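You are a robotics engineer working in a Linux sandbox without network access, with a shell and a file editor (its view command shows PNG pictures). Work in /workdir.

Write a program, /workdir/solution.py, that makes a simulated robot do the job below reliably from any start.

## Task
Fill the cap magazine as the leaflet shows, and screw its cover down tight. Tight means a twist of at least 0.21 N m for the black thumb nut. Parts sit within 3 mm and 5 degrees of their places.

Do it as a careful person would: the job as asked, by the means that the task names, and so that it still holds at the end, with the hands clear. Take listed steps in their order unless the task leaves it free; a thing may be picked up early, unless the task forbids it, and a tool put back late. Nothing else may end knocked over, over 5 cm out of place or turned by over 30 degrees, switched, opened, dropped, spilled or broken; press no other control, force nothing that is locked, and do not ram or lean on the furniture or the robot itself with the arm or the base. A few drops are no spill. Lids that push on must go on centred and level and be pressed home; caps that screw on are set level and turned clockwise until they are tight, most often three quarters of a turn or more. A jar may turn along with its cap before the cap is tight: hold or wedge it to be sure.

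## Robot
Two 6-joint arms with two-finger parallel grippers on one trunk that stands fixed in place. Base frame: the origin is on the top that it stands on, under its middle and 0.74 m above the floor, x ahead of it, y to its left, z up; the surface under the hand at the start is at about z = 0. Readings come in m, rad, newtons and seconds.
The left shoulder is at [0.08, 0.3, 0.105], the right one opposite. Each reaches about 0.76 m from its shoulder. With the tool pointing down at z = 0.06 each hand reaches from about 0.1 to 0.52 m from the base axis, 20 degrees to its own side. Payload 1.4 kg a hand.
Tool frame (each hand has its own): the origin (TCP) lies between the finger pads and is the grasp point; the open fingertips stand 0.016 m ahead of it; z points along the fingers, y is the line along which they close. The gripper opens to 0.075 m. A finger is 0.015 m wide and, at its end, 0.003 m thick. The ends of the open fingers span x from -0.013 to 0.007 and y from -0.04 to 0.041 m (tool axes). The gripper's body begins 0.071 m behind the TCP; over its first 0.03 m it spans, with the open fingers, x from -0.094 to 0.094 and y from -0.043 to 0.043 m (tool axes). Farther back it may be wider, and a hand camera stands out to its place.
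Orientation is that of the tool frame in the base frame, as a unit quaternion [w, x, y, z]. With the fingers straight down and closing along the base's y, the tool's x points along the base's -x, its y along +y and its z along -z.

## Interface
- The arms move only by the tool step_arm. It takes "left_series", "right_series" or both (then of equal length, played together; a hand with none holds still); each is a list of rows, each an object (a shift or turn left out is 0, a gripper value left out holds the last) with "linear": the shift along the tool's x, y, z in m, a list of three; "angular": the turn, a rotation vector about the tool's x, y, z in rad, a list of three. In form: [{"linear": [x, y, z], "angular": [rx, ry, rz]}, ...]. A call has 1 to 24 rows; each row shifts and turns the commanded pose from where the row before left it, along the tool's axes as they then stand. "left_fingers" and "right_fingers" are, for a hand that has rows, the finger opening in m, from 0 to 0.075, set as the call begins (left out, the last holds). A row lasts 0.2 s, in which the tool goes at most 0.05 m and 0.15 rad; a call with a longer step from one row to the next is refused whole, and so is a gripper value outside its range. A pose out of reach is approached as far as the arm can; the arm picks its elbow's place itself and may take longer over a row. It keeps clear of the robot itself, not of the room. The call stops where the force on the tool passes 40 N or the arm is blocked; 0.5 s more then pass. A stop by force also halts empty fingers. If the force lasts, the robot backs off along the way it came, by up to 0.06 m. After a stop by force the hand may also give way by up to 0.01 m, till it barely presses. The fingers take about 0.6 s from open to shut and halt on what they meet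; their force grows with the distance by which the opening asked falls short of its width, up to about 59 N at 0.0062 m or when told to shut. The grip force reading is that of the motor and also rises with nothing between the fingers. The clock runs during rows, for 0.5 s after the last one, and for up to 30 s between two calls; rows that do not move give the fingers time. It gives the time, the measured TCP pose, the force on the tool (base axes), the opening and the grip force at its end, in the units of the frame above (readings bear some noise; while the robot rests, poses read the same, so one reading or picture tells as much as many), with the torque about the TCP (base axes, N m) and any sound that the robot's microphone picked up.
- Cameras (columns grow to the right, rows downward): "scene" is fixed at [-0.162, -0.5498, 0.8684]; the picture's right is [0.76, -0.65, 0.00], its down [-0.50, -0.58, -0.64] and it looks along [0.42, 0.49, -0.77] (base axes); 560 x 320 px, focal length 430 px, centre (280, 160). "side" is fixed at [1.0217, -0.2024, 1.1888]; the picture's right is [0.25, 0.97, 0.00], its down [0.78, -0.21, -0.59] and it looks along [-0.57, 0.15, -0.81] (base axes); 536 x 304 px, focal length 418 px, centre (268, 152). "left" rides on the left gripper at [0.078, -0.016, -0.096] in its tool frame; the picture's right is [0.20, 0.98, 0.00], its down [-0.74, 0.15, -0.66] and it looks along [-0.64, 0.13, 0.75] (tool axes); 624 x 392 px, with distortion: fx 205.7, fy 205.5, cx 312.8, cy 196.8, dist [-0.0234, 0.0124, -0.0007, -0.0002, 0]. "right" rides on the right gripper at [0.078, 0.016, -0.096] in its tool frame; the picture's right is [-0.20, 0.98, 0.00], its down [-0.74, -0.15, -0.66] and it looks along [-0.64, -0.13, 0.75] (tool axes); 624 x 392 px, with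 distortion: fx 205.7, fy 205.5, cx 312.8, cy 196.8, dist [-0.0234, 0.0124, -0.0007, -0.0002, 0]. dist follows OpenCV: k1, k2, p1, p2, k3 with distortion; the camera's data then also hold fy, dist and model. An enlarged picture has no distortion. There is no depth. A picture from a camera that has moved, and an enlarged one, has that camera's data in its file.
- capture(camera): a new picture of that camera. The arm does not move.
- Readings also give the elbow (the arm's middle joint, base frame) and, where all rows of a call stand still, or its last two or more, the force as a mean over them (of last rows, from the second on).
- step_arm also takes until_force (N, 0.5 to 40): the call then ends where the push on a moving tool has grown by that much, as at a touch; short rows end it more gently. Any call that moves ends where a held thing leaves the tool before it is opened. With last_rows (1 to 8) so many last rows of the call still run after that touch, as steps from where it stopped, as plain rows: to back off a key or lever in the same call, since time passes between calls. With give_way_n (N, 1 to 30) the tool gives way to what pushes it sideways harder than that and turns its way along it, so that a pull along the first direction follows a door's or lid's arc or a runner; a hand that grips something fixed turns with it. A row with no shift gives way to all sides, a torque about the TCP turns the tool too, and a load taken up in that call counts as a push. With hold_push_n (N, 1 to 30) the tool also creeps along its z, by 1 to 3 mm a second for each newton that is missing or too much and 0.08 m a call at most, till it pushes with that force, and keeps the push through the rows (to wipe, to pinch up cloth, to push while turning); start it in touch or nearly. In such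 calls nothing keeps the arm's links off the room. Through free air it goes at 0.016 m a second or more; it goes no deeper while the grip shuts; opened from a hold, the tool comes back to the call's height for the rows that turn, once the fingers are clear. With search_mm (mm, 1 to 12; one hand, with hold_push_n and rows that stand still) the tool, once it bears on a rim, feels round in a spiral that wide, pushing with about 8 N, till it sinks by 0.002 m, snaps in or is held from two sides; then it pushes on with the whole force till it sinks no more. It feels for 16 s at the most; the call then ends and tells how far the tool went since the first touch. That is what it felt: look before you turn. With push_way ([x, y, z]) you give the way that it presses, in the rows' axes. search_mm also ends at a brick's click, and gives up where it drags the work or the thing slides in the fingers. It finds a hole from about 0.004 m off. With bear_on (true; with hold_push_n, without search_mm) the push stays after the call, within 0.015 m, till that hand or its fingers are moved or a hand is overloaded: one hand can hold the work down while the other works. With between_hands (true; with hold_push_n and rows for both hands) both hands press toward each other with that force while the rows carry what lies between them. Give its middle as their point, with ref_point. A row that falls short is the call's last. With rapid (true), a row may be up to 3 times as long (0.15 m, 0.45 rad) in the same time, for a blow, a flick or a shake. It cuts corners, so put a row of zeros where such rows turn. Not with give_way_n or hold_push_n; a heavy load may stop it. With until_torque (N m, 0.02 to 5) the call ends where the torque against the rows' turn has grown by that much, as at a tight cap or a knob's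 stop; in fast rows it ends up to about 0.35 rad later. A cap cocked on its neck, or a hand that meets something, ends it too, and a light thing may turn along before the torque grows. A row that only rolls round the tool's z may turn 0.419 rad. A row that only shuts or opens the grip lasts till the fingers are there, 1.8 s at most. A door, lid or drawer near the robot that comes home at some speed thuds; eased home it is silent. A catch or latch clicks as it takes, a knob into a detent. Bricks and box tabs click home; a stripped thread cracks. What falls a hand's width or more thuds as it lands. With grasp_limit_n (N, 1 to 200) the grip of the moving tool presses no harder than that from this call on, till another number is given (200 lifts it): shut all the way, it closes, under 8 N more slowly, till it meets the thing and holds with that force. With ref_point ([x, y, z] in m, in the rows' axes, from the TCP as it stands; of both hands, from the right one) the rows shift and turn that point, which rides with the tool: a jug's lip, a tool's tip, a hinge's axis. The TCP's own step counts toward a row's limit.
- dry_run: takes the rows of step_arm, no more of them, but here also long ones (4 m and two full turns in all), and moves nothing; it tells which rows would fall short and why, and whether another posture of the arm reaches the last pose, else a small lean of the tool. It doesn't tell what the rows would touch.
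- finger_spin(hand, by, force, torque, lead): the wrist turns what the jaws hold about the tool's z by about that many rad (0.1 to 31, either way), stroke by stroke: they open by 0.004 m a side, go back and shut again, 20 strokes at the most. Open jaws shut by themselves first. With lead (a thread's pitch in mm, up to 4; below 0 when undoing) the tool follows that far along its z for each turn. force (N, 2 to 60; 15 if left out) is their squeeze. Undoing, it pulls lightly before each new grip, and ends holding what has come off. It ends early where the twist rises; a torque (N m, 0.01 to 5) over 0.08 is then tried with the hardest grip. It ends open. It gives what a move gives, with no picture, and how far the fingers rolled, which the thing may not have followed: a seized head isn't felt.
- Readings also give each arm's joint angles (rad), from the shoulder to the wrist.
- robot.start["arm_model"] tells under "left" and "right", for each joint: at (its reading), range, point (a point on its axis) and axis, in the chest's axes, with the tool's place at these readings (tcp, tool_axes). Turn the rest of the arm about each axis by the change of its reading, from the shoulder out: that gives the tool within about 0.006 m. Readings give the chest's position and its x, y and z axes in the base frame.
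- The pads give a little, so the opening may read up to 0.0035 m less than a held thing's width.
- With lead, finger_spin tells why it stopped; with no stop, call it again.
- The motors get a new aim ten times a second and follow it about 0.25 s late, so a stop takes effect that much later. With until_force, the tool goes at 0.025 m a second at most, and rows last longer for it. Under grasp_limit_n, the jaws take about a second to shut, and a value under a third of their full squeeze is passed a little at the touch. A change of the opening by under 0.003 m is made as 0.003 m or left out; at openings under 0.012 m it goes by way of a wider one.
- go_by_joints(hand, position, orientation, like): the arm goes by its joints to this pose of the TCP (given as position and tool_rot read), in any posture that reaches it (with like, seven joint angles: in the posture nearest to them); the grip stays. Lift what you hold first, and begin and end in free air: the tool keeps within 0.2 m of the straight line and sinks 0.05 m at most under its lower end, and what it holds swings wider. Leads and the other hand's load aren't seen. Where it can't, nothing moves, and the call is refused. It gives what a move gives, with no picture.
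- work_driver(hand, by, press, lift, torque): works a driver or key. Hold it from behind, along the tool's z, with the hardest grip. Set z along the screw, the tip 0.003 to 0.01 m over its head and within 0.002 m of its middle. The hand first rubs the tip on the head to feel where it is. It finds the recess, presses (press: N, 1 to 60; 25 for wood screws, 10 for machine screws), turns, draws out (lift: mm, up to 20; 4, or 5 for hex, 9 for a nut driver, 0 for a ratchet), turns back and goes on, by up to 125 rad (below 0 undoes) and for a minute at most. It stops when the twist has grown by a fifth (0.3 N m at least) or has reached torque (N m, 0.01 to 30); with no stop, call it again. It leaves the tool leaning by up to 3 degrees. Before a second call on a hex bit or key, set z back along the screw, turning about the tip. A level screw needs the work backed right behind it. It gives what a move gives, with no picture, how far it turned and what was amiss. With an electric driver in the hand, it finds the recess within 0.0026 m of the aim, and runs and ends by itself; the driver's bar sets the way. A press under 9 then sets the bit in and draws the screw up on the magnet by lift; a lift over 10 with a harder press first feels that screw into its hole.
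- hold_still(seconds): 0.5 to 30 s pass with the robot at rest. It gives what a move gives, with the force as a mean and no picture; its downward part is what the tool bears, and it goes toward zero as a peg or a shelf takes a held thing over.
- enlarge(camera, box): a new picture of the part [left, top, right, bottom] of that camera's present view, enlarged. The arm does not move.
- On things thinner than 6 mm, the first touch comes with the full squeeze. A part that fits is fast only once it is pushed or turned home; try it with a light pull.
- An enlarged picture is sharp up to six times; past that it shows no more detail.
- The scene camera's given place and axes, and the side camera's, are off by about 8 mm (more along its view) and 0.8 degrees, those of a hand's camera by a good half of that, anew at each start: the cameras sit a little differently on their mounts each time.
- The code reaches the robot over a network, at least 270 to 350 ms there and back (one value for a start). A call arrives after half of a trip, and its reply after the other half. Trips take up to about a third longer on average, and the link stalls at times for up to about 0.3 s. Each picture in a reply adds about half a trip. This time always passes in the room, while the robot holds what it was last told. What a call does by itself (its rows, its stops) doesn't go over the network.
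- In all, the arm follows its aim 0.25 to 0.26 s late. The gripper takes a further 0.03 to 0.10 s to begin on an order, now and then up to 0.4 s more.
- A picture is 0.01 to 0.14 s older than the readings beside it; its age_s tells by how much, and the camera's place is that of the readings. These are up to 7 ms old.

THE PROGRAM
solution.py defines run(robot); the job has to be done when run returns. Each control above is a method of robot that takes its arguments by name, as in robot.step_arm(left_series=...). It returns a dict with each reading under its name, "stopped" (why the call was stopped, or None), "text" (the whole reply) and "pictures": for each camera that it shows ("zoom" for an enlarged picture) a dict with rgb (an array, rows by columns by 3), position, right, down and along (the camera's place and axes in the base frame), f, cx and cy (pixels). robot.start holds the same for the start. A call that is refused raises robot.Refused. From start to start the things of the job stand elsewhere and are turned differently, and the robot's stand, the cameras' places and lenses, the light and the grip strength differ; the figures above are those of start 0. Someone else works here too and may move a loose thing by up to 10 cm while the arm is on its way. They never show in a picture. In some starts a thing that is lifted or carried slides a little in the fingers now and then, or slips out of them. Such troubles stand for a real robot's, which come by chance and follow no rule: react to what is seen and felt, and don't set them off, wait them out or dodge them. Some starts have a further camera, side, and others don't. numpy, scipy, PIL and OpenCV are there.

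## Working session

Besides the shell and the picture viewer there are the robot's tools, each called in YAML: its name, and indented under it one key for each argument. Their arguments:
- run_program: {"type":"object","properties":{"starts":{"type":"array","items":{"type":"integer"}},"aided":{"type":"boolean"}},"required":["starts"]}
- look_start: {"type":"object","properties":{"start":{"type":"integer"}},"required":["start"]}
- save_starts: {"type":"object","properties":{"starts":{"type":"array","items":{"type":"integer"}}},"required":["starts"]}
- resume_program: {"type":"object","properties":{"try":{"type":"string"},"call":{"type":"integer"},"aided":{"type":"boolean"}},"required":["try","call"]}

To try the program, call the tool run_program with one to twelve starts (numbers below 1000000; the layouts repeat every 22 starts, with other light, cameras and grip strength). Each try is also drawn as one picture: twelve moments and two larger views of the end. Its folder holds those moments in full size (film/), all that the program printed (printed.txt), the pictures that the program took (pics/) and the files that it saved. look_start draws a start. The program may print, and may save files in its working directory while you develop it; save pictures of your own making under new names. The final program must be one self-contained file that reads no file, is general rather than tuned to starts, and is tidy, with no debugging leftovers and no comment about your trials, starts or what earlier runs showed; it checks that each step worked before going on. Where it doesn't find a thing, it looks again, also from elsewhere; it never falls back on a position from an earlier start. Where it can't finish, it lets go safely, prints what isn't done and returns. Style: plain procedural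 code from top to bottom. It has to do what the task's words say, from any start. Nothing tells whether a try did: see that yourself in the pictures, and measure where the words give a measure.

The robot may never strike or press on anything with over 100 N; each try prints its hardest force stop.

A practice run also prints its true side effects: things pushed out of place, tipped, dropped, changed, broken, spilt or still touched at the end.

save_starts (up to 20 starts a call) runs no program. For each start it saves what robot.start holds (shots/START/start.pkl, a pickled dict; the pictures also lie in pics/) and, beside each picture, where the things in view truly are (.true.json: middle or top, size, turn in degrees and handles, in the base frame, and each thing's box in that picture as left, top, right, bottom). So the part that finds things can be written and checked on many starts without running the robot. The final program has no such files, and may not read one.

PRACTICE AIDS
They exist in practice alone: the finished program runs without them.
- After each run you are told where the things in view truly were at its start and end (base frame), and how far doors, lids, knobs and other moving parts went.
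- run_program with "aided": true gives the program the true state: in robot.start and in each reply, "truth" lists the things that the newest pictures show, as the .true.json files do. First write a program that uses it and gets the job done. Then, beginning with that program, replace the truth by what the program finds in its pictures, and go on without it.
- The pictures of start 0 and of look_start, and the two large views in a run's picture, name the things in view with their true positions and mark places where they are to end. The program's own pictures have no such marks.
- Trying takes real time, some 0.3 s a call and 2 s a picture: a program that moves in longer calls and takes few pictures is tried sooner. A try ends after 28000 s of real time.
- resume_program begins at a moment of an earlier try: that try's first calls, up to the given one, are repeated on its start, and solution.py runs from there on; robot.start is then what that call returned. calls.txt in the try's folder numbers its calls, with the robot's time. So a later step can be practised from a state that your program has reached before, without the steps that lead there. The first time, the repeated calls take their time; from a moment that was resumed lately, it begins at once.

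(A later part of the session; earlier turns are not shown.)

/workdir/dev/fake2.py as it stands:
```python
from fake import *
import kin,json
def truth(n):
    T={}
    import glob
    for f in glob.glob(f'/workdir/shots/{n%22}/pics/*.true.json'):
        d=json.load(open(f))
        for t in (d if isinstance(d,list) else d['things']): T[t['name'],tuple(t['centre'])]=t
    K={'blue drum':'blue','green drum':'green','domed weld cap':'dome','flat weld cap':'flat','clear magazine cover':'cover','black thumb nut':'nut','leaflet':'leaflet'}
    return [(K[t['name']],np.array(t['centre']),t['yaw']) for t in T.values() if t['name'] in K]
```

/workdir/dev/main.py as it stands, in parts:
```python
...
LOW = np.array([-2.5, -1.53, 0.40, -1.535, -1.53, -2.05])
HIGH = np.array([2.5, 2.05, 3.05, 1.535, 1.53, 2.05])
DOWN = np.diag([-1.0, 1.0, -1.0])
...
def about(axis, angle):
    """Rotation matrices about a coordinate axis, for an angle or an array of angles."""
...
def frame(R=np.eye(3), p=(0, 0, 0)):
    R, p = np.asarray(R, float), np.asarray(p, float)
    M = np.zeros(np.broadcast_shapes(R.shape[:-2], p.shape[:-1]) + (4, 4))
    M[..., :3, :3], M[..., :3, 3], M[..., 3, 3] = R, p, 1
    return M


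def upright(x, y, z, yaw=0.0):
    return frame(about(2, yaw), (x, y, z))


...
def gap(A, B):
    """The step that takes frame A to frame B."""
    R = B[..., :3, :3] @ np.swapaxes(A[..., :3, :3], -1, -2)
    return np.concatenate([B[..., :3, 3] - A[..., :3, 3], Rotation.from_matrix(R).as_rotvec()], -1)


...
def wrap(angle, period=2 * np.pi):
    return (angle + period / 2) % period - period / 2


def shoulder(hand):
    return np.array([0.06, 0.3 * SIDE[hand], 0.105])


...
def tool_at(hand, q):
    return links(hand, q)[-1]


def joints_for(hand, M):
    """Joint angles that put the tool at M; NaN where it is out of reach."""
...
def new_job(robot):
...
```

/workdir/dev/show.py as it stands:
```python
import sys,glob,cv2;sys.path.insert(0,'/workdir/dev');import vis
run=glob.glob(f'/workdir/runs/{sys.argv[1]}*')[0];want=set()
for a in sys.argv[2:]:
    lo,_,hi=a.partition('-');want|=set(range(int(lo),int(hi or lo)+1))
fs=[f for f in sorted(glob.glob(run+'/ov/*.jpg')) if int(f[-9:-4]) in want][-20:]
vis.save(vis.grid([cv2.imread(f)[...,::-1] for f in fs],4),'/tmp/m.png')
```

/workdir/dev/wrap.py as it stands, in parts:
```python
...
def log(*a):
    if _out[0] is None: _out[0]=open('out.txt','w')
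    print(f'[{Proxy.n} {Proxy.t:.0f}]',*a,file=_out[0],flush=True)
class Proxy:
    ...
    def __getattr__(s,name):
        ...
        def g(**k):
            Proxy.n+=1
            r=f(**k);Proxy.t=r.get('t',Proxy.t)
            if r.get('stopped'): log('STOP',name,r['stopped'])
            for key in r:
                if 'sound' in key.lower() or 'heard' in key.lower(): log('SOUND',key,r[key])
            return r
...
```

```bash
cd /workdir && sed -n '/^\[36[5-9]/,/^\[381/p' runs/024_start8/out.txt | cut -c1-150; grep -E "^\[(41[0-9]|42[0-9]|4[5-7][0-9]) " runs/024_start8/out.txt | grep -E "pick|match dome|CHECK" | cut -c1-150;  grep -E "^\[(2[5-9][0-9]) " runs/024_start18/out.txt | head -14 | cut -c1-150; python3 dev/show.py 024_start8 368-380 410-422; grep -h "steps" runs/024*/out.txt | awk '{ if (NF>19) print }' | grep -E "\] [0-9]+N.* (8|9|10|11|12)\.[0-9]?\] [0-9]+N.* (7|8|9|10|11)\.[0-9]?\]" | cut -c1-250 | head -0; grep -h -A1 "press" runs/024*/out.txt | grep steps | cut -c1-250
```

```text
[368 354]   match blue share 0.78 d [0.2 0.1 0.1 2.4 1.1 4.9]
[369 354]   match dome share 0.96 d [ 1.8 -0.  -1.8 22.  -2.7 -4.1]
[369 354] SEATED dome True
[369 354] FIT dome True 4
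[369 354] CHECKPOINT 4 369
[369 354]   spin [np.float64(0.1), np.float64(0.3)]
[371 357]   match dome share 1.00 d [0.5 0.1 0.3 0.1 2.5 2.9]
[374 360]   match dome share 0.96 d [ 0.1  0.1  0.2  0.3  0.3 -2.1]
[377 364] pick dome False open 0.0 left 0.86 8 [0.236 0.279]
[380 366]   match dome share 0.99 d [ 3.2  3.3 -1.7 -3.5  7.1 -1.1]
[380 366] FIND AGAIN dome [0.234 0.279 0.074] lacking False [array([0.443, 0.237]), array([0.331, 0.462]), array([0.235, 0.279])]
[382 370]   match dome share 0.92 d [-1.3 -0.2 -0.6 -0.8  6.5 -1. ]
[386 374]   match dome share 0.87 d [-0.1 -0.3  0.3 -0.2  5.4 -3.1]
[390 379]   load dome ok=True share 0.98 p [ 1.2  0.4 28.5] up [-0.143 -0.001 -0.99 ] open 14.0
[390 379] pick dome True open 14.0 left 0.8 8 [0.442 0.237]
[392 381]   match blue share 0.79 d [ -0.4  -0.2  -0.5  -5.4  -1.5 -10.4]
[393 381]   load dome ok=True share 0.96 p [ 1.3  0.3 28.5] up [-0.156  0.01  -0.988] open 14.0
[397 386]   match blue share 0.78 d [-0.1  0.2 -0.4 -2.9 -1.2  0.8]
[398 386]   load dome ok=True share 1.00 p [ 1.7  0.3 28. ] up [-0.15   0.016 -0.988] open 14.0
[401 390] line_up [ 0.3  0.2 13.6  2.7  0.7 -2.2]
[404 394]    steps [0.3 0.3 7.8] 1N [ 0.7 1.1 -0.7] 0N [ 0.2 0.2 -0.9] 5N
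[404 394] push_home True [ 0.2  0.2 -0.9  0.5 -4.2 -3.6] F [1.9, -0.6, 5.4]
[409 399]   match blue share 0.78 d [ 0.1  0.5  0.1 -6.2  0.1  5. ]
[410 399]   match dome share 0.92 d [-0.7 -0.1  1.2  1.2 -1.2  2.8]
[410 399] SEATED dome True
[410 399] FIT dome True 5
[410 399] CHECKPOINT 5 410
[410 399]   spin [np.float64(-0.2), np.float64(0.3)]
[412 402]   match dome share 1.00 d [ 0.7 -0.3  0.5  1.7 -1.7 -0.4]
[416 406]   match dome share 0.95 d [-0.  -0.3  0.2 -0.5 -4.7 -1.2]
[419 411] pick dome False open 0.0 left 0.85 8 [0.236 0.279]
[422 413]   match dome share 0.99 d [ 5.4  2.8 -1.7 -0.9  4.2 -1.7]
[422 413] FIND AGAIN dome [0.235 0.28  0.075] lacking False [array([0.331, 0.462]), array([0.235, 0.279])]
[424 416]   match dome share 0.99 d [ 0.5 -0.6  0.3  0.  -2.1 -2.6]
[428 419]   match dome share 1.00 d [-0.1  0.4  0.4  0.1  3.8 -2.7]
[435 427]   load dome ok=True share 1.00 p [ 1.8 -0.  26.2] up [-0.024  0.013 -1.   ] open 13.9
[435 427] pick dome True open 13.9 left 0.81 0 [0.235 0.278]
[437 430]   match blue share 0.78 d [-1.  -0.3 -0.3 -5.5 -1.4  2.7]
[438 430]   load dome ok=True share 1.00 p [ 1.5  0.  26.6] up [-0.029  0.015 -0.999] open 13.9
[441 433]   match blue share 0.76 d [-0.4 -0.  -0.1 -1.3  0.6  3.8]
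[442 433]   load dome ok=True share 0.98 p [ 1.5  0.1 26.8] up [-0.036  0.01  -0.999] open 13.9
[444 436] line_up [-0.2  0.1 12.3 -1.4 -2.2  4.3]
[447 440]    steps [ 0.9 -0.1 7.4] -0N [ 0.7 0.4 -0.1] 2N [ 0.7 0.4 -0.9] 6N
[447 440] push_home True [  0.7   0.4  -0.9  -2.9 -13.4   4.5] F [1.4, -1.0, 6.4]
[451 444]   match blue share 0.78 d [-0.3 -0.2 -0.4 -5.5 -3.4  3.6]
[452 444]   match dome share 0.88 d [ 0.6 -0.  -0.2  0.3  1.7 -1. ]
[452 444] SEATED dome True
[452 444] FIT dome True 6
[452 444] CHECKPOINT 6 452
[452 444]   spin [np.float64(0.4), np.float64(0.3)]
[454 448]   match dome share 1.00 d [ -0.2  -0.7  -0.7 -19.1  21.5   0.1]
[456 450]   match dome share 0.95 d [ 0.2 -0.2  0.1 -7.8 10.6  1.5]
[462 457]   load dome ok=True share 1.00 p [ 0.8  0.2 26. ] up [-0.136 -0.005 -0.991] open 13.8
[462 457] pick dome True open 13.8 left 0.85 8 [0.331 0.461]
[464 462]   match blue share 0.76 d [-0.  -0.6 -0.2 -5.7 -5.3 -2.9]
[465 462]   load dome ok=True share 1.00 p [ 1.1  0.1 25.5] up [-0.132 -0.003 -0.991] open 13.8
[470 467]   match blue share 0.73 d [ 0.1  0.2 -0.1 -1.7 -3.9  9.6]
[471 467]   load dome ok=True share 0.94 p [ 1.   0.1 25.8] up [-0.124  0.008 -0.992] open 13.8
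[472 469] line_up [ 0.6  0.3 12.   2.4 -0.6  3. ]
[475 473]    steps [-0. 0. 7.] 2N [-0. 0.1 -0.4] 2N [-0.1 -0.1 -0.6] 7N
[475 473] push_home True [-0.1 -0.1 -0.6 -6.5 -8.2  1.3] F [2.1, -0.7, 6.6]
[480 478]   match blue share 0.81 d [  0.2  -0.4  -0.1  -1.3  -5.6 -17. ]
[481 478]   match dome share 0.94 d [ 1.7 -2.2 -2.2 -9.6 12.3  4. ]
[481 478] SEATED dome True
[481 478] FIT dome True 7
[481 478] CHECKPOINT 7 481
[481 478]   spin [np.float64(-0.2), np.float64(0.3)]
[485 490]   match flat share 0.97 d [-1.1  0.3  1.6  3.1 -4.7 -5.7]
[489 494]   match flat share 0.95 d [-0.  -0.3  0.2  1.4 -0.7 -8.4]
[494 499]   load flat ok=True share 1.00 p [ 3.8  0.  28.4] up [-0.388  0.    -0.922] open 14.3
[494 499] pick flat True open 14.3 right 0.64 23 [ 0.542 -0.195]
[496 504]   match green share 0.84 d [-0.7  0.2 -0.2 -1.4  1.7  4.3]
[497 504]   load flat ok=True share 0.79 p [ 3.7 -0.  28.5] up [-0.385 -0.    -0.923] open 14.3
[500 507]   match green share 0.79 d [-0.4  0.2 -0.  -0.2  1.3  5.8]
[501 507]   load flat ok=True share 0.97 p [ 3.8  0.  28.2] up [-0.383  0.    -0.924] open 14.3
[501 507] line_up [-0.3 -0.2 12.2  3.2 -3.2 -0.3]
[504 512]    steps [-0.6 -0.3 5. ] 0N [0. 0.6 0.9] 2N [0.1 0.6 0.7] 7N
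[504 512] push_home True [ 0.1  0.6  0.7  7.1 -8.8  3.5] F [1.1, 1.2, 7.1]
[510 518]   match green share 0.85 d [ -0.1  -0.1   0.3   0.4  -1.7 -10. ]
[511 518]   match flat share 0.89 d [-0.3  0.1  0.6  5.8  2.2 -1.2]
[511 518] SEATED flat True
[511 518] FIT flat True 8
[511 518] CHECKPOINT 8 511
[511 518]   spin [np.float64(-0.2), np.float64(0.3)]
[513 523]   match flat share 0.99 d [ 0.2 -0.   0.7  2.9 -3.5 -2.7]
[518 528]   match flat share 0.99 d [-0.1  0.7 -0.2  1.5  0.5 -1.1]
[523 534]   load flat ok=True share 1.00 p [ 2.6 -0.  28.2] up [-0.274  0.001 -0.962] open 14.3
[523 534] pick flat True open 14.3 right 0.75 16 [ 0.293 -0.216]
[525 536]   match green share 0.86 d [-0.2 -0.3  0.2 -2.7 -3.5  2.1]
[526 536]   load flat ok=True share 0.99 p [ 2.5 -0.  28.3] up [-0.276  0.001 -0.961] open 14.3
[528 539]   match green share 0.87 d [-0.7  0.2  0.1  1.   1.7 -0.2]
[529 539]   load flat ok=True share 0.99 p [ 2.7 -0.  28.1] up [-0.274  0.002 -0.962] open 14.3
[529 539] line_up [-0.1 -0.1 12.6 -4.7  0.3 -0.2]
[532 544]    steps [ 1.3 -0.2 6.7] 2N [0.2 0.4 0.7] 2N [0.1 0.4 0.5] 5N
[532 544] push_home True [ 0.1  0.4  0.5  2.1 -4.9  0.6] F [-1.2, -1.2, 4.6]
[537 549]   match green share 0.89 d [-0.1 -0.2  0.  -2.5 -1.9 -6.3]
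[538 549]   match flat share 0.96 d [-0.8 -0.5  0.9  5.1  4.6 -1.2]
[538 549] SEATED flat True
[538 549] FIT flat True 9
[538 549] CHECKPOINT 9 538
[538 549]   spin [np.float64(-0.2), np.float64(0.0)]
[540 553]   match flat share 0.97 d [ 0.   0.4  0.5  5.2 -3.5 -5.6]
[543 556]   match flat share 0.97 d [ 0.2  0.3 -0.   0.7 -0.6 -9. ]
[549 563]   load flat ok=True share 1.00 p [ 2.1 -0.1 27.8] up [-0.272  0.002 -0.962] open 14.2
[549 563] pick flat True open 14.2 right 0.68 16 [ 0.3   -0.257]
[551 568]   match green share 0.86 d [-0.2  0.2 -0.2 -2.1  1.8 -1.6]
[552 568]   load flat ok=True share 0.95 p [ 2.3  0.  27.3] up [-0.261 -0.    -0.965] open 14.2
[556 573]   match green share 0.74 d [ 0.6 -0.2 -0.   1.2  0.1 11.2]
[557 573]   load flat ok=True share 0.97 p [ 2.4 -0.  27.3] up [-0.268  0.002 -0.964] open 14.2
[561 578] line_up [ 0.4 -0.4 14.1 -0.   0.6 -2.4]
[564 582]    steps [0.8 0.8 9.9] 0N [0.7 0.1 1.7] 0N [ 1.8 -0.2 1.7] 4N
[564 582] push_home True [ 1.8 -0.2  1.7 11.3 -7.5 -4.2] F [3.3, 7.4, 4.3]
[568 586]   match green share 0.79 d [ 0.1 -0.1 -0.4 -0.8 -1.6 -0.8]
[569 586]   match flat share 0.95 d [ 0.1 -0.1  1.3  7.8  3.9 -5.5]
[569 586] SEATED flat True
[569 586] FIT flat True 10
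[569 586] CHECKPOINT 10 569
[569 586]   spin [np.float64(-0.2), np.float64(0.5)]
[573 600]   match flat share 0.95 d [-1.4 -0.1 -0.1 -2.  -3.3 -1.2]
[577 604]   match flat share 0.95 d [ 0.1  0.5  0.4 -1.4 -2.6 -3.5]
[583 611]   load flat ok=True share 0.99 p [ 5.   0.1 28.5] up [-0.281 -0.006 -0.96 ] open 14.4
[583 611] pick flat True open 14.4 left 0.69 16 [ 0.322 -0.119]
[585 614]   match green share 0.86 d [  0.5   0.4  -0.5  -4.5  -3.5 -13.7]
[586 614]   load flat ok=True share 1.00 p [ 4.8  0.1 28.7] up [-0.283 -0.005 -0.959] open 14.4
[589 617]   match green share 0.82 d [ 0.5  0.4 -0.4 -2.4 -1.6 -3. ]
[590 617]   load flat ok=True share 0.90 p [ 5.   0.1 28.5] up [-0.284 -0.006 -0.959] open 14.4
[591 619] line_up [-0.5  0.8 13.3 -0.  -1.4  2.1]
[598 643]   press (8,) {'search_mm': 4} F [-1.9, 0.6, 0.5]
[600 645]    steps [ 1.3 -1.3 9. ] 2N [ 1.3 -1.5 8.2] 5N [-1.6 1.3 -0.7] 7N [-1.5 1.4 -0.9] 11N
[600 645] push_home True [ -1.5   1.4  -0.9 -64.5 -54.3   0.1] F [1.7, -1.8, 11.3]
[608 654]   match green share 0.79 d [-0.9 -0.2 -0.5 -2.5 -0.2 -4.5]
[609 654]   match flat share 0.90 d [-0.4  1.5  1.1  3.  -0.5 -1.1]
[609 654] SEATED flat True
[609 654] FIT flat True 11
[609 654] CHECKPOINT 11 609
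[609 654]   spin [np.float64(-0.3), np.float64(-0.7)]
[611 658]   match flat share 0.87 d [-0.7  0.7  0.2 -1.4 -1.7 -0.1]
[615 662]   match flat share 0.86 d [ 0.3 -0.2  0.4 -2.2 -3.1 -2.1]
[622 670]   load flat ok=True share 0.99 p [ 3.2  0.1 29.3] up [-0.142 -0.005 -0.99 ] open 14.3
[622 670] pick flat True open 14.3 left 0.78 8 [ 0.065 -0.097]
[624 674]   match green share 0.84 d [-0.2  1.2 -0.5 -1.6  1.2  7.1]
[625 674]   load flat ok=True share 0.99 p [ 3.2  0.1 29.3] up [-0.145 -0.007 -0.989] open 14.3
[628 677]   match green share 0.85 d [-0.4  0.3 -0.3 -3.5  1.7 -3. ]
[629 677]   load flat ok=True share 0.97 p [ 3.3  0.1 29.2] up [-0.146 -0.006 -0.989] open 14.3
[632 681] line_up [ 0.1 -0.5 13.6 -1.4 -6.2 -1.4]
[635 685]    steps [ 0.2 -0.8 7.7] 0N [-0.8 -1. 0.4] 0N [-0.5 -0.8 -0.3] 5N
[635 685] push_home True [-0.5 -0.8 -0.3 -4.7 -9.5 -3.2] F [3.1, -2.8, 4.6]
[639 689]   match green share 0.84 d [-0.5 -0.3 -0.2 -3.8  2.5 -5.2]
[640 689]   match flat share 0.97 d [-0.9 -0.   1.   1.3  5.9  0. ]
[640 689] SEATED flat True
[640 689] FIT flat True 12
[640 689] CHECKPOINT 12 640
[640 689]   spin [np.float64(-0.3), np.float64(-0.8)]
[642 692]   match cover share 0.81 d [  5.9  -3.8   0.1   1.7 -23.    4.2]
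[647 697]   match cover share 0.79 d [ -0.8  -1.4  -0.5   5.5 -11.1   1.3]
[654 705]   load cover ok=True share 0.85 p [ 2.3  0.1 23.3] up [-0.27   0.    -0.963] open 15.5
[654 705] pick cover True open 15.5 left 0.71 16 [0.471 0.08 ]
[656 708]   match magazine share 0.91 d [-0.1 -0.4 -0.3 -2.  -4.  -4.1]
[657 708]   load cover ok=True share 0.81 p [ 2.1 -0.  23.2] up [-0.263 -0.    -0.965] open 15.5
[662 713]   match magazine share 0.82 d [ 0.1 -0.  -0.6  0.7 -1.4 -0.3]
[663 713]   load cover ok=True share 0.74 p [ 2.1  0.  23.1] up [-0.262  0.    -0.965] open 15.5
[664 715] line_up [ 0.6 -0.6 15.  -1.2  2.2  2.2]
[667 735] STOP step_arm stopped in row 6 (left hand): it sank and bears again, or is held from two sides; the commanded pose is now the measured one
[667 735]   press (8,) {'search_mm': 4} F [0.2, 0.8, -0.5]
[668 736]    steps [ 1.1 -0.9 11.7] 4N [ 1.1 -0.9 11.3] 8N [-2.3 0.6 2.5] 7N
[668 736] push_home True [ -2.3   0.6   2.5 -57.4 -65.7   0.6] F [1.4, -2.0, 7.1]
[673 741]   match magazine share 0.81 d [ 0.4  0.4 -0.4 -0.1 -0.4  1.5]
[674 741]   match cover share 0.84 d [ -2.3   0.2   1.    3.  -13.9   8.4]
[674 741] SEATED cover True
[674 741] FIT cover True 13
[674 741] CHECKPOINT 13 674
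[676 748]   match nut share 0.73 d [-1.7 -1.  -1.   3.2  0.7  1.5]
[680 752]   match nut share 0.72 d [ 1.3  0.8  0.4 -0.7 -0.9 -1.3]
[685 758]   load nut ok=True share 0.92 p [ 0.7  0.2 20.3] up [-0.145 -0.003 -0.989] open 28.5
[685 758] pick nut True open 28.5 left 0.77 8 [0.202 0.029]
[688 766]   match magazine share 0.85 d [ 0.6  0.4 -0.1 -5.9 -1.9 -0.1]
[689 766]   load nut ok=True share 0.92 p [ 0.6  0.1 20.3] up [-0.138 -0.002 -0.99 ] open 28.5
[693 771]   match magazine share 0.95 d [ 0.2 -0.6  0.3 -6.   1.6  0. ]
[694 771]   load nut ok=True share 0.97 p [ 0.6  0.2 20.3] up [-0.138 -0.003 -0.99 ] open 28.5
[695 773] line_up [ 0.6  0.2 11.3 -5.4  1.   1. ]
[699 782] catch_thread True [-0.8 -0.1  5.9] F [3.8, -2.4, 0.2]
[742 917] STOP step_arm stopped in row 24 (left hand): the torque grew by the amount asked; the commanded pose is now the measured one
[742 917]     follow False 25 z [-0.4  0.5 -0.7] F [-0.5, 1.8, -0.4] T [-0.1, 0.19, -0.14] q6 -1.175 grip 58.5
[749 930]     follow True 6 z [-0.3  0.3  1.2] F [-0.7, -0.1, 0.1] T [0.0, 0.05, 0.26] q6 1.541 grip 58.9
[750 932]     follow True 6 z [-0.5  0.1  1.3] F [-1.1, -1.6, 0.8] T [0.26, 0.45, 0.31] q6 1.515 grip 59.5
[751 933]     follow True 6 z [-0.5  0.   1.2] F [-1.5, -1.1, 0.2] T [0.32, 0.47, 0.38] q6 1.48 grip 59.3
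[752 935]     follow True 6 z [-0.5  0.   1.3] F [-2.1, 0.4, 0.4] T [0.03, 0.05, 0.5] q6 1.433 grip 59.1
[753 936] wind_up 0.405 idle 0.095
[753 936] screw_down True
[756 939]   match magazine share 0.88 d [ -1.3   0.5  -0.6 -14.1 -12.9 -11. ]
[757 939]   match nut share 0.81 d [ 0.  -0.2  0.8 -1.6 -4.1  0.3]
[757 939] SEATED nut True
[757 939] FIT nut True 14
[757 939] CHECKPOINT 14 757
[757 939] RELAY nut [ 0.514 -0.099] (array([ 0.32, -0.09]), np.float64(0.6553865592497347))
[760 948]   match nut share 0.77 d [-1.8  2.2 -0.5  4.1 -3.4 -0.6]
[765 952]   match nut share 0.75 d [ 0.  -0.7  0.3  2.6 -0.7  0.9]
[770 959]   load nut ok=True share 0.90 p [ 0.7 -0.3 20.9] up [-0.282  0.009 -0.959] open 28.7
[770 959] pick nut True open 28.7 right 0.66 16 [ 0.513 -0.099]
[772 962]   load nut ok=True share 0.99 p [ 0.7 -0.3 20.8] up [-0.283  0.01  -0.959] open 28.7
[776 967]    steps [ 0. 0.5 -0. ] 2N [ 0.6 -0.3 -0.3] 5N
[776 967] push_home True [ 0.6 -0.3 -0.3  2.6 -2.2 -0.7] F [1.9, 1.8, 4.6]
[779 971] SET DOWN [ 0.32 -0.09] True
[779 971] FIND AGAIN nut [ 0.315 -0.093  0.049] lacking False [array([ 0.321, -0.09 ])]
[783 982]   match nut share 0.74 d [-3.2 -1.1 -0.8  6.9  5.5 -3.9]
[788 987]   match nut share 0.81 d [ 1.1  0.6  0.2  2.2 -2.2 -1.5]
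[793 993]   load nut ok=True share 0.93 p [ 1.7  0.1 20.8] up [-0.146  0.    -0.989] open 28.6
[793 993] pick nut True open 28.6 left 0.46 8 [ 0.318 -0.091]
[795 998]   match magazine share 0.81 d [-0.4  0.5 -0.7 -2.2  3.   1. ]
[796 998]   load nut ok=True share 0.95 p [ 1.6  0.1 20.9] up [-0.14   0.002 -0.99 ] open 28.6
[801 1003]   match magazine share 0.82 d [-0.5 -0.2 -0.4  1.6  2.6 -2.4]
[802 1003]   load nut ok=True share 0.95 p [ 1.5  0.1 21.1] up [-0.139  0.004 -0.99 ] open 28.6
[805 1008] line_up [ 0.5 -0.6 12.2 -2.3 -0.2 -0.9]
[809 1017] catch_thread True [0.4 0.  5.3] F [2.4, -3.1, 3.2]
[856 1156] STOP step_arm stopped in row 24 (left hand): the torque grew by the amount asked; the commanded pose is now the measured one
[856 1156]     follow False 25 z [ 1.9  2.1 -0.1] F [2.2, -2.6, 2.9] T [0.4, 0.34, -0.09] q6 -1.37 grip 58.7
[863 1169]     follow True 6 z [0.3 0.2 0.3] F [-2.8, 2.1, -0.4] T [-0.26, -0.3, 0.28] q6 1.506 grip 58.5
[864 1171]     follow True 6 z [0.1 0.  0.4] F [-0.8, 0.1, -0.1] T [0.28, 0.18, 0.31] q6 1.482 grip 58.7
[865 1173]     follow True 6 z [-0.  -0.1  0.4] F [-1.8, 0.6, 0.2] T [0.21, 0.2, 0.28] q6 1.438 grip 58.9
[866 1175]     follow True 6 z [0.8 0.6 0.3] F [-7.3, 5.5, 0.5] T [-0.23, -0.31, 0.36] q6 1.386 grip 59.0
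[867 1176]     follow True 6 z [0.5 0.3 0.4] F [-0.8, 0.0, 0.4] T [0.3, 0.22, 0.27] q6 1.354 grip 59.3
[868 1178]     follow True 6 z [0.9 0.3 0.5] F [-2.0, 1.3, 0.5] T [0.18, 0.26, 0.34] q6 1.312 grip 58.7
[869 1180]     follow True 6 z [1.  0.4 0.5] F [-1.1, 0.3, -0.8] T [0.26, 0.2, 0.43] q6 1.274 grip 58.8
[870 1181] wind_up 0.335 idle 0.095
[870 1181] screw_down True
[874 1185]   match magazine share 0.87 d [-1.1 -0.1 -0.7 -3.4  4.8 -4.1]
[875 1185]   match nut share 0.75 d [ 0.5 -0.  -0.   0.9 -1.  -0. ]
[875 1185] SEATED nut True
[875 1185] FIT nut True 15
[875 1185] CHECKPOINT 15 875
[410 399]   match dome share 0.92 d [-0.7 -0.1  1.2  1.2 -1.2  2.8]
[410 399] CHECKPOINT 5 410
[412 402]   match dome share 1.00 d [ 0.7 -0.3  0.5  1.7 -1.7 -0.4]
[416 406]   match dome share 0.95 d [-0.  -0.3  0.2 -0.5 -4.7 -1.2]
[419 411] pick dome False open 0.0 left 0.85 8 [0.236 0.279]
[422 413]   match dome share 0.99 d [ 5.4  2.8 -1.7 -0.9  4.2 -1.7]
[424 416]   match dome share 0.99 d [ 0.5 -0.6  0.3  0.  -2.1 -2.6]
[428 419]   match dome share 1.00 d [-0.1  0.4  0.4  0.1  3.8 -2.7]
[452 444]   match dome share 0.88 d [ 0.6 -0.  -0.2  0.3  1.7 -1. ]
[452 444] CHECKPOINT 6 452
[454 448]   match dome share 1.00 d [ -0.2  -0.7  -0.7 -19.1  21.5   0.1]
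[456 450]   match dome share 0.95 d [ 0.2 -0.2  0.1 -7.8 10.6  1.5]
[462 457] pick dome True open 13.8 left 0.85 8 [0.331 0.461]
[252 251]   match blue share 0.88 d [ 0.3 -0.3  0.2 -0.6  1.3 -0.5]
[258 260] STOP step_arm stopped in row 4 (right hand): the held thing left the tool; the commanded pose is now the measured one
[258 260] pick blue False open 0.0 right 0.72 16 [ 0.231 -0.06 ]
[261 263]   match blue share 0.89 d [  9.5   2.9   0.8  -4.4   2.2 385.2]
[261 263] FIND AGAIN blue [ 0.23  -0.066  0.067] lacking False [array([ 0.234, -0.067])]
[263 267]   match blue share 0.89 d [-0.6  1.   0.5 -1.1  1.7  4.9]
[268 273]   match blue share 0.88 d [-0.1  0.   0.  -1.3  0.5  0.5]
[271 278] STOP step_arm stopped in row 4 (right hand): the held thing left the tool; the commanded pose is now the measured one
[271 278] pick blue False open 0.0 right 0.69 16 [ 0.233 -0.066]
[274 281]   match blue share 0.89 d [  8.1   3.6   0.9  -4.8   2.2 423.8]
[274 281] FIND AGAIN blue [ 0.231 -0.07   0.066] lacking False [array([ 0.228, -0.07 ])]
[276 285]   match blue share 0.88 d [-1.5  1.2  0.4 -0.6  0.5  5. ]
[280 290]   match blue share 0.86 d [ 0.4 -0.4  0.1 -1.9  1.1  0.2]
[285 296]   load blue ok=True share 0.88 p [ 3.6  0.  32.6] up [-0.272 -0.002 -0.962] open 23.0
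[326 329]    steps [1.5 0.4 7.6] 3N [1.5 0.1 6.9] 12N [ 1.6 -0.5 0.9] 6N
[600 645]    steps [ 1.3 -1.3 9. ] 2N [ 1.3 -1.5 8.2] 5N [-1.6 1.3 -0.7] 7N [-1.5 1.4 -0.9] 11N
[668 736]    steps [ 1.1 -0.9 11.7] 4N [ 1.1 -0.9 11.3] 8N [-2.3 0.6 2.5] 7N
```

View /tmp/m.png

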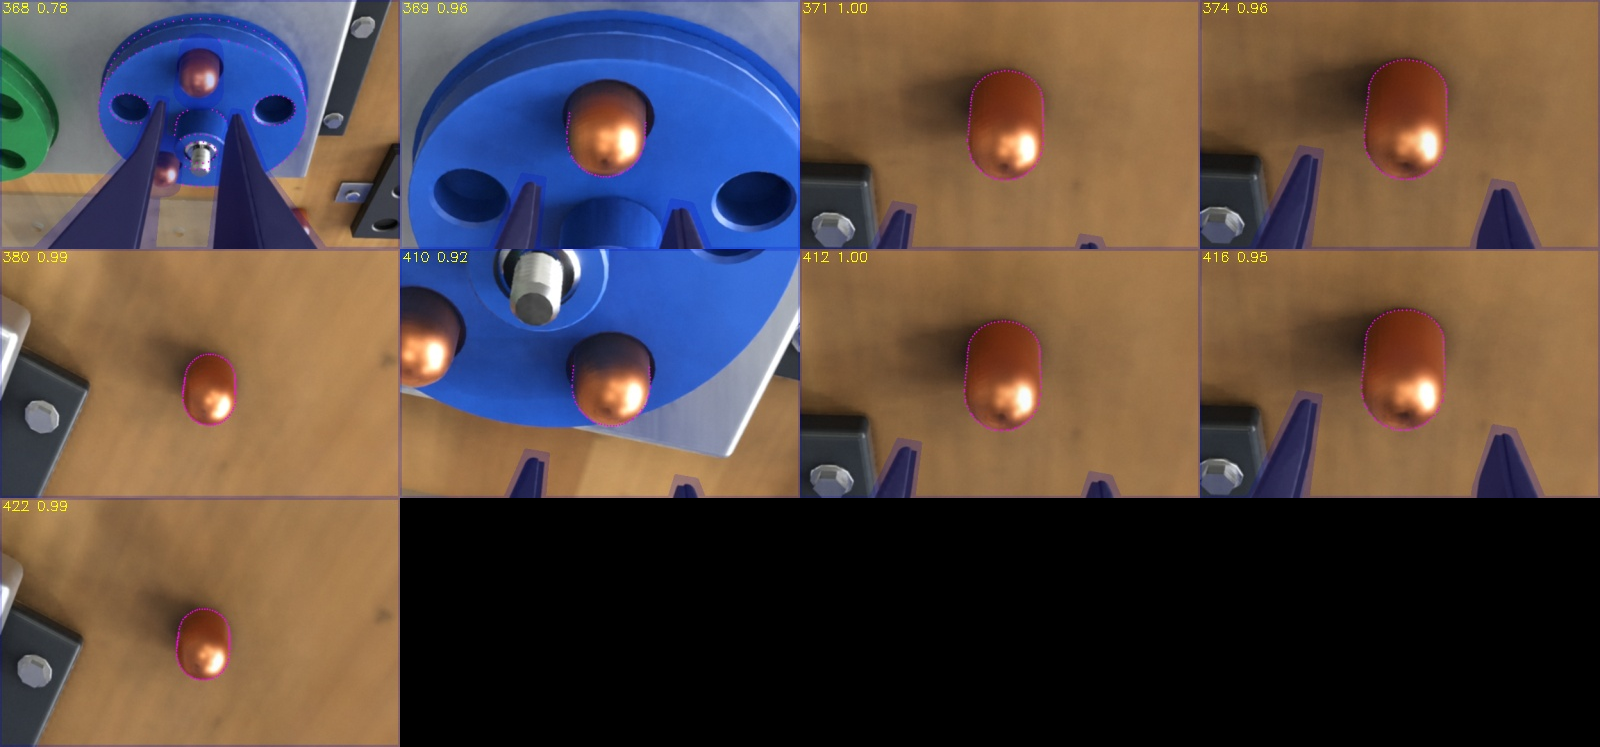

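```bash
cd /workdir && python3 - <<'E'
s=open('dev/wrap.py').read()
s=s.replace("""                if 'sound' in key""","""                if 'out of reach' in key: log('REACH',key,r[key])
                if 'sound' in key""")
open('dev/wrap.py','w').write(s)
E
cat > solution.py <<'E'
import sys;sys.path.insert(0,'/workdir/dev')
from wrap import *
def run(robot):
    job=new_job(Proxy(robot));arm=job.arms[0];out=[]
    rng=np.random.default_rng(0)
    for k in range(260):
        r=rng.uniform(.08,.24);sw=rng.uniform(-1.4,1.4);tilt=rng.choice(np.radians([0,8,-8,16,-16,23,-23]));yaw=rng.uniform(-1.7,1.7);z=rng.uniform(.025,.07)
        M=upright(*shoulder('left')[:2],0,sw)@upright(r,0,z,yaw)@frame(about(1,-tilt)@DOWN);q=joints_for('left',M)
        if not np.all((q>LOW)&(q<HIGH)): continue
        poses=np.array([arm.aim,*tool_at('left',np.linspace(arm.q,q,7)[1:])])
        rows=[{'linear':s[:3].tolist(),'angular':s[3:].tolist()} for s in gap(np.eye(4),inv(poses[:-1])@poses[1:])]
        try: t=robot.dry_run(left_series=rows)['text']
        except robot.Refused as e: t='REFUSED '+str(e)
        out.append((q,M,t))
    pickle.dump(out,open('dry.pkl','wb'))
E
```

```text
(no output)
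```

run_program:
  starts: [14]

```text
start 14: the program ran to its end; ended at 83 s after 260 calls; force stops 0; side effects: none; picture: runs/025_start14/film.png
truly, at the start (base frame, m): blue drum middle [0.561, 0.397, 0.015], turned -99.0 degrees; domed weld cap middle [0.319, 0.511, 0.011], turned -120.0 degrees; domed weld cap middle [0.267, 0.371, 0.011], turned 141.0 degrees; domed weld cap middle [0.148, 0.168, 0.011], turned -73.0 degrees; domed weld cap middle [0.169, 0.231, 0.011], turned -118.0 degrees; domed weld cap middle [0.118, 0.403, 0.011], turned -63.0 degrees; green drum middle [0.316, -0.328, 0.015], turned -3.0 degrees; flat weld cap middle [0.141, -0.016, 0.011], turned 80.0 degrees; flat weld cap middle [0.241, -0.114, 0.011], turned -122.0 degrees; flat weld cap middle [0.1, 0.031, 0.011], turned 142.0 degrees; flat weld cap middle [0.377, -0.242, 0.011], turned -159.0 degrees; flat weld cap middle [0.498, -0.183, 0.011], turned 4.0 degrees; clear magazine cover middle [0.441, 0.115, 0.013], turned -88.0 degrees; black thumb nut middle [0.223, 0.006, 0.008], turned -6.0 degrees; black thumb nut middle [0.52, -0.258, 0.008], turned 178.0 degrees; leaflet middle [0.641, 0.063, 0.133], turned -91.0 degrees
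truly, at the end (base frame, m): blue drum middle [0.561, 0.397, 0.015], turned -99.0 degrees; domed weld cap middle [0.319, 0.511, 0.011], turned -120.0 degrees; domed weld cap middle [0.267, 0.371, 0.011], turned 141.0 degrees; domed weld cap middle [0.148, 0.168, 0.011], turned -73.0 degrees; domed weld cap middle [0.169, 0.231, 0.011], turned -118.0 degrees; domed weld cap middle [0.118, 0.403, 0.011], turned -63.0 degrees; green drum middle [0.316, -0.328, 0.015], turned -3.0 degrees; flat weld cap middle [0.141, -0.016, 0.011], turned 80.0 degrees; flat weld cap middle [0.241, -0.114, 0.011], turned -122.0 degrees; flat weld cap middle [0.1, 0.031, 0.011], turned 142.0 degrees; flat weld cap middle [0.377, -0.242, 0.011], turned -159.0 degrees; flat weld cap middle [0.498, -0.183, 0.011], turned 4.0 degrees; clear magazine cover middle [0.441, 0.115, 0.013], turned -88.0 degrees; black thumb nut middle [0.223, 0.006, 0.008], turned -6.0 degrees; black thumb nut middle [0.52, -0.258, 0.008], turned 178.0 degrees; leaflet middle [0.641, 0.063, 0.133], turned -91.0 degrees
```

```bash
cd /workdir && python3 - <<'E'
import pickle,re,collections,numpy as np
np.set_printoptions(precision=2,suppress=True)
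D=pickle.load(open('runs/025_start14/dry.pkl','rb'));print(len(D))
C=collections.defaultdict(list)
for q,M,t in D: C[re.sub(r'[-\d.]+','#',t)].append((q,M,t))
for k,v in sorted(C.items(),key=lambda x:-len(x[1]))[:6]: print(len(v),v[0][2][:420].replace('\n',' | '),v[0][0],'\n')
E
```

```text
260
178 every row is in reach [-1.   -0.27  2.35  1.11  0.13 -1.28] 

44 left hand would fall short: row 6 (row 6: the arm would meet the robot's body; short by 0.018 m and 0.052 rad; no clear posture reaches the last pose from here; it does with the tool turned by [-0.175, 0.192, 0.0] rad about the base axes) [ 0.66 -0.14  2.4   1.17 -0.01  0.04] 

28 left hand would fall short: row 6 (row 6: the arm would meet the robot's body; short by 0.05 m and 0.209 rad; no clear posture reaches the last pose from here) [-0.23 -0.84  2.68  1.16 -0.24 -1.04] 

6 left hand would fall short: row 5, 6 (row 5: the arm would meet the robot's body; short by 0.004 m and 0.017 rad; no clear posture reaches the last pose from here) [ 0.91 -0.75  2.6   1.33 -0.4  -1.68] 

3 left hand would fall short: row 5, 6 (row 5: the arm would meet the robot's body; short by 0.012 m and 0.017 rad; no clear posture reaches the last pose from here; it does with the tool turned by [-0.454, -0.175, -0.209] rad about the base axes) [ 0.93 -0.79  2.63  0.96 -0.21 -0.53] 

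1 left hand would fall short: row 6 (row 6: the arm would meet the robot's body; short by 0.01 m and 0.017 rad; another posture of the arm reaches the last pose) [ 0.16 -0.76  2.53  1.11  0.09  0.33] 
```

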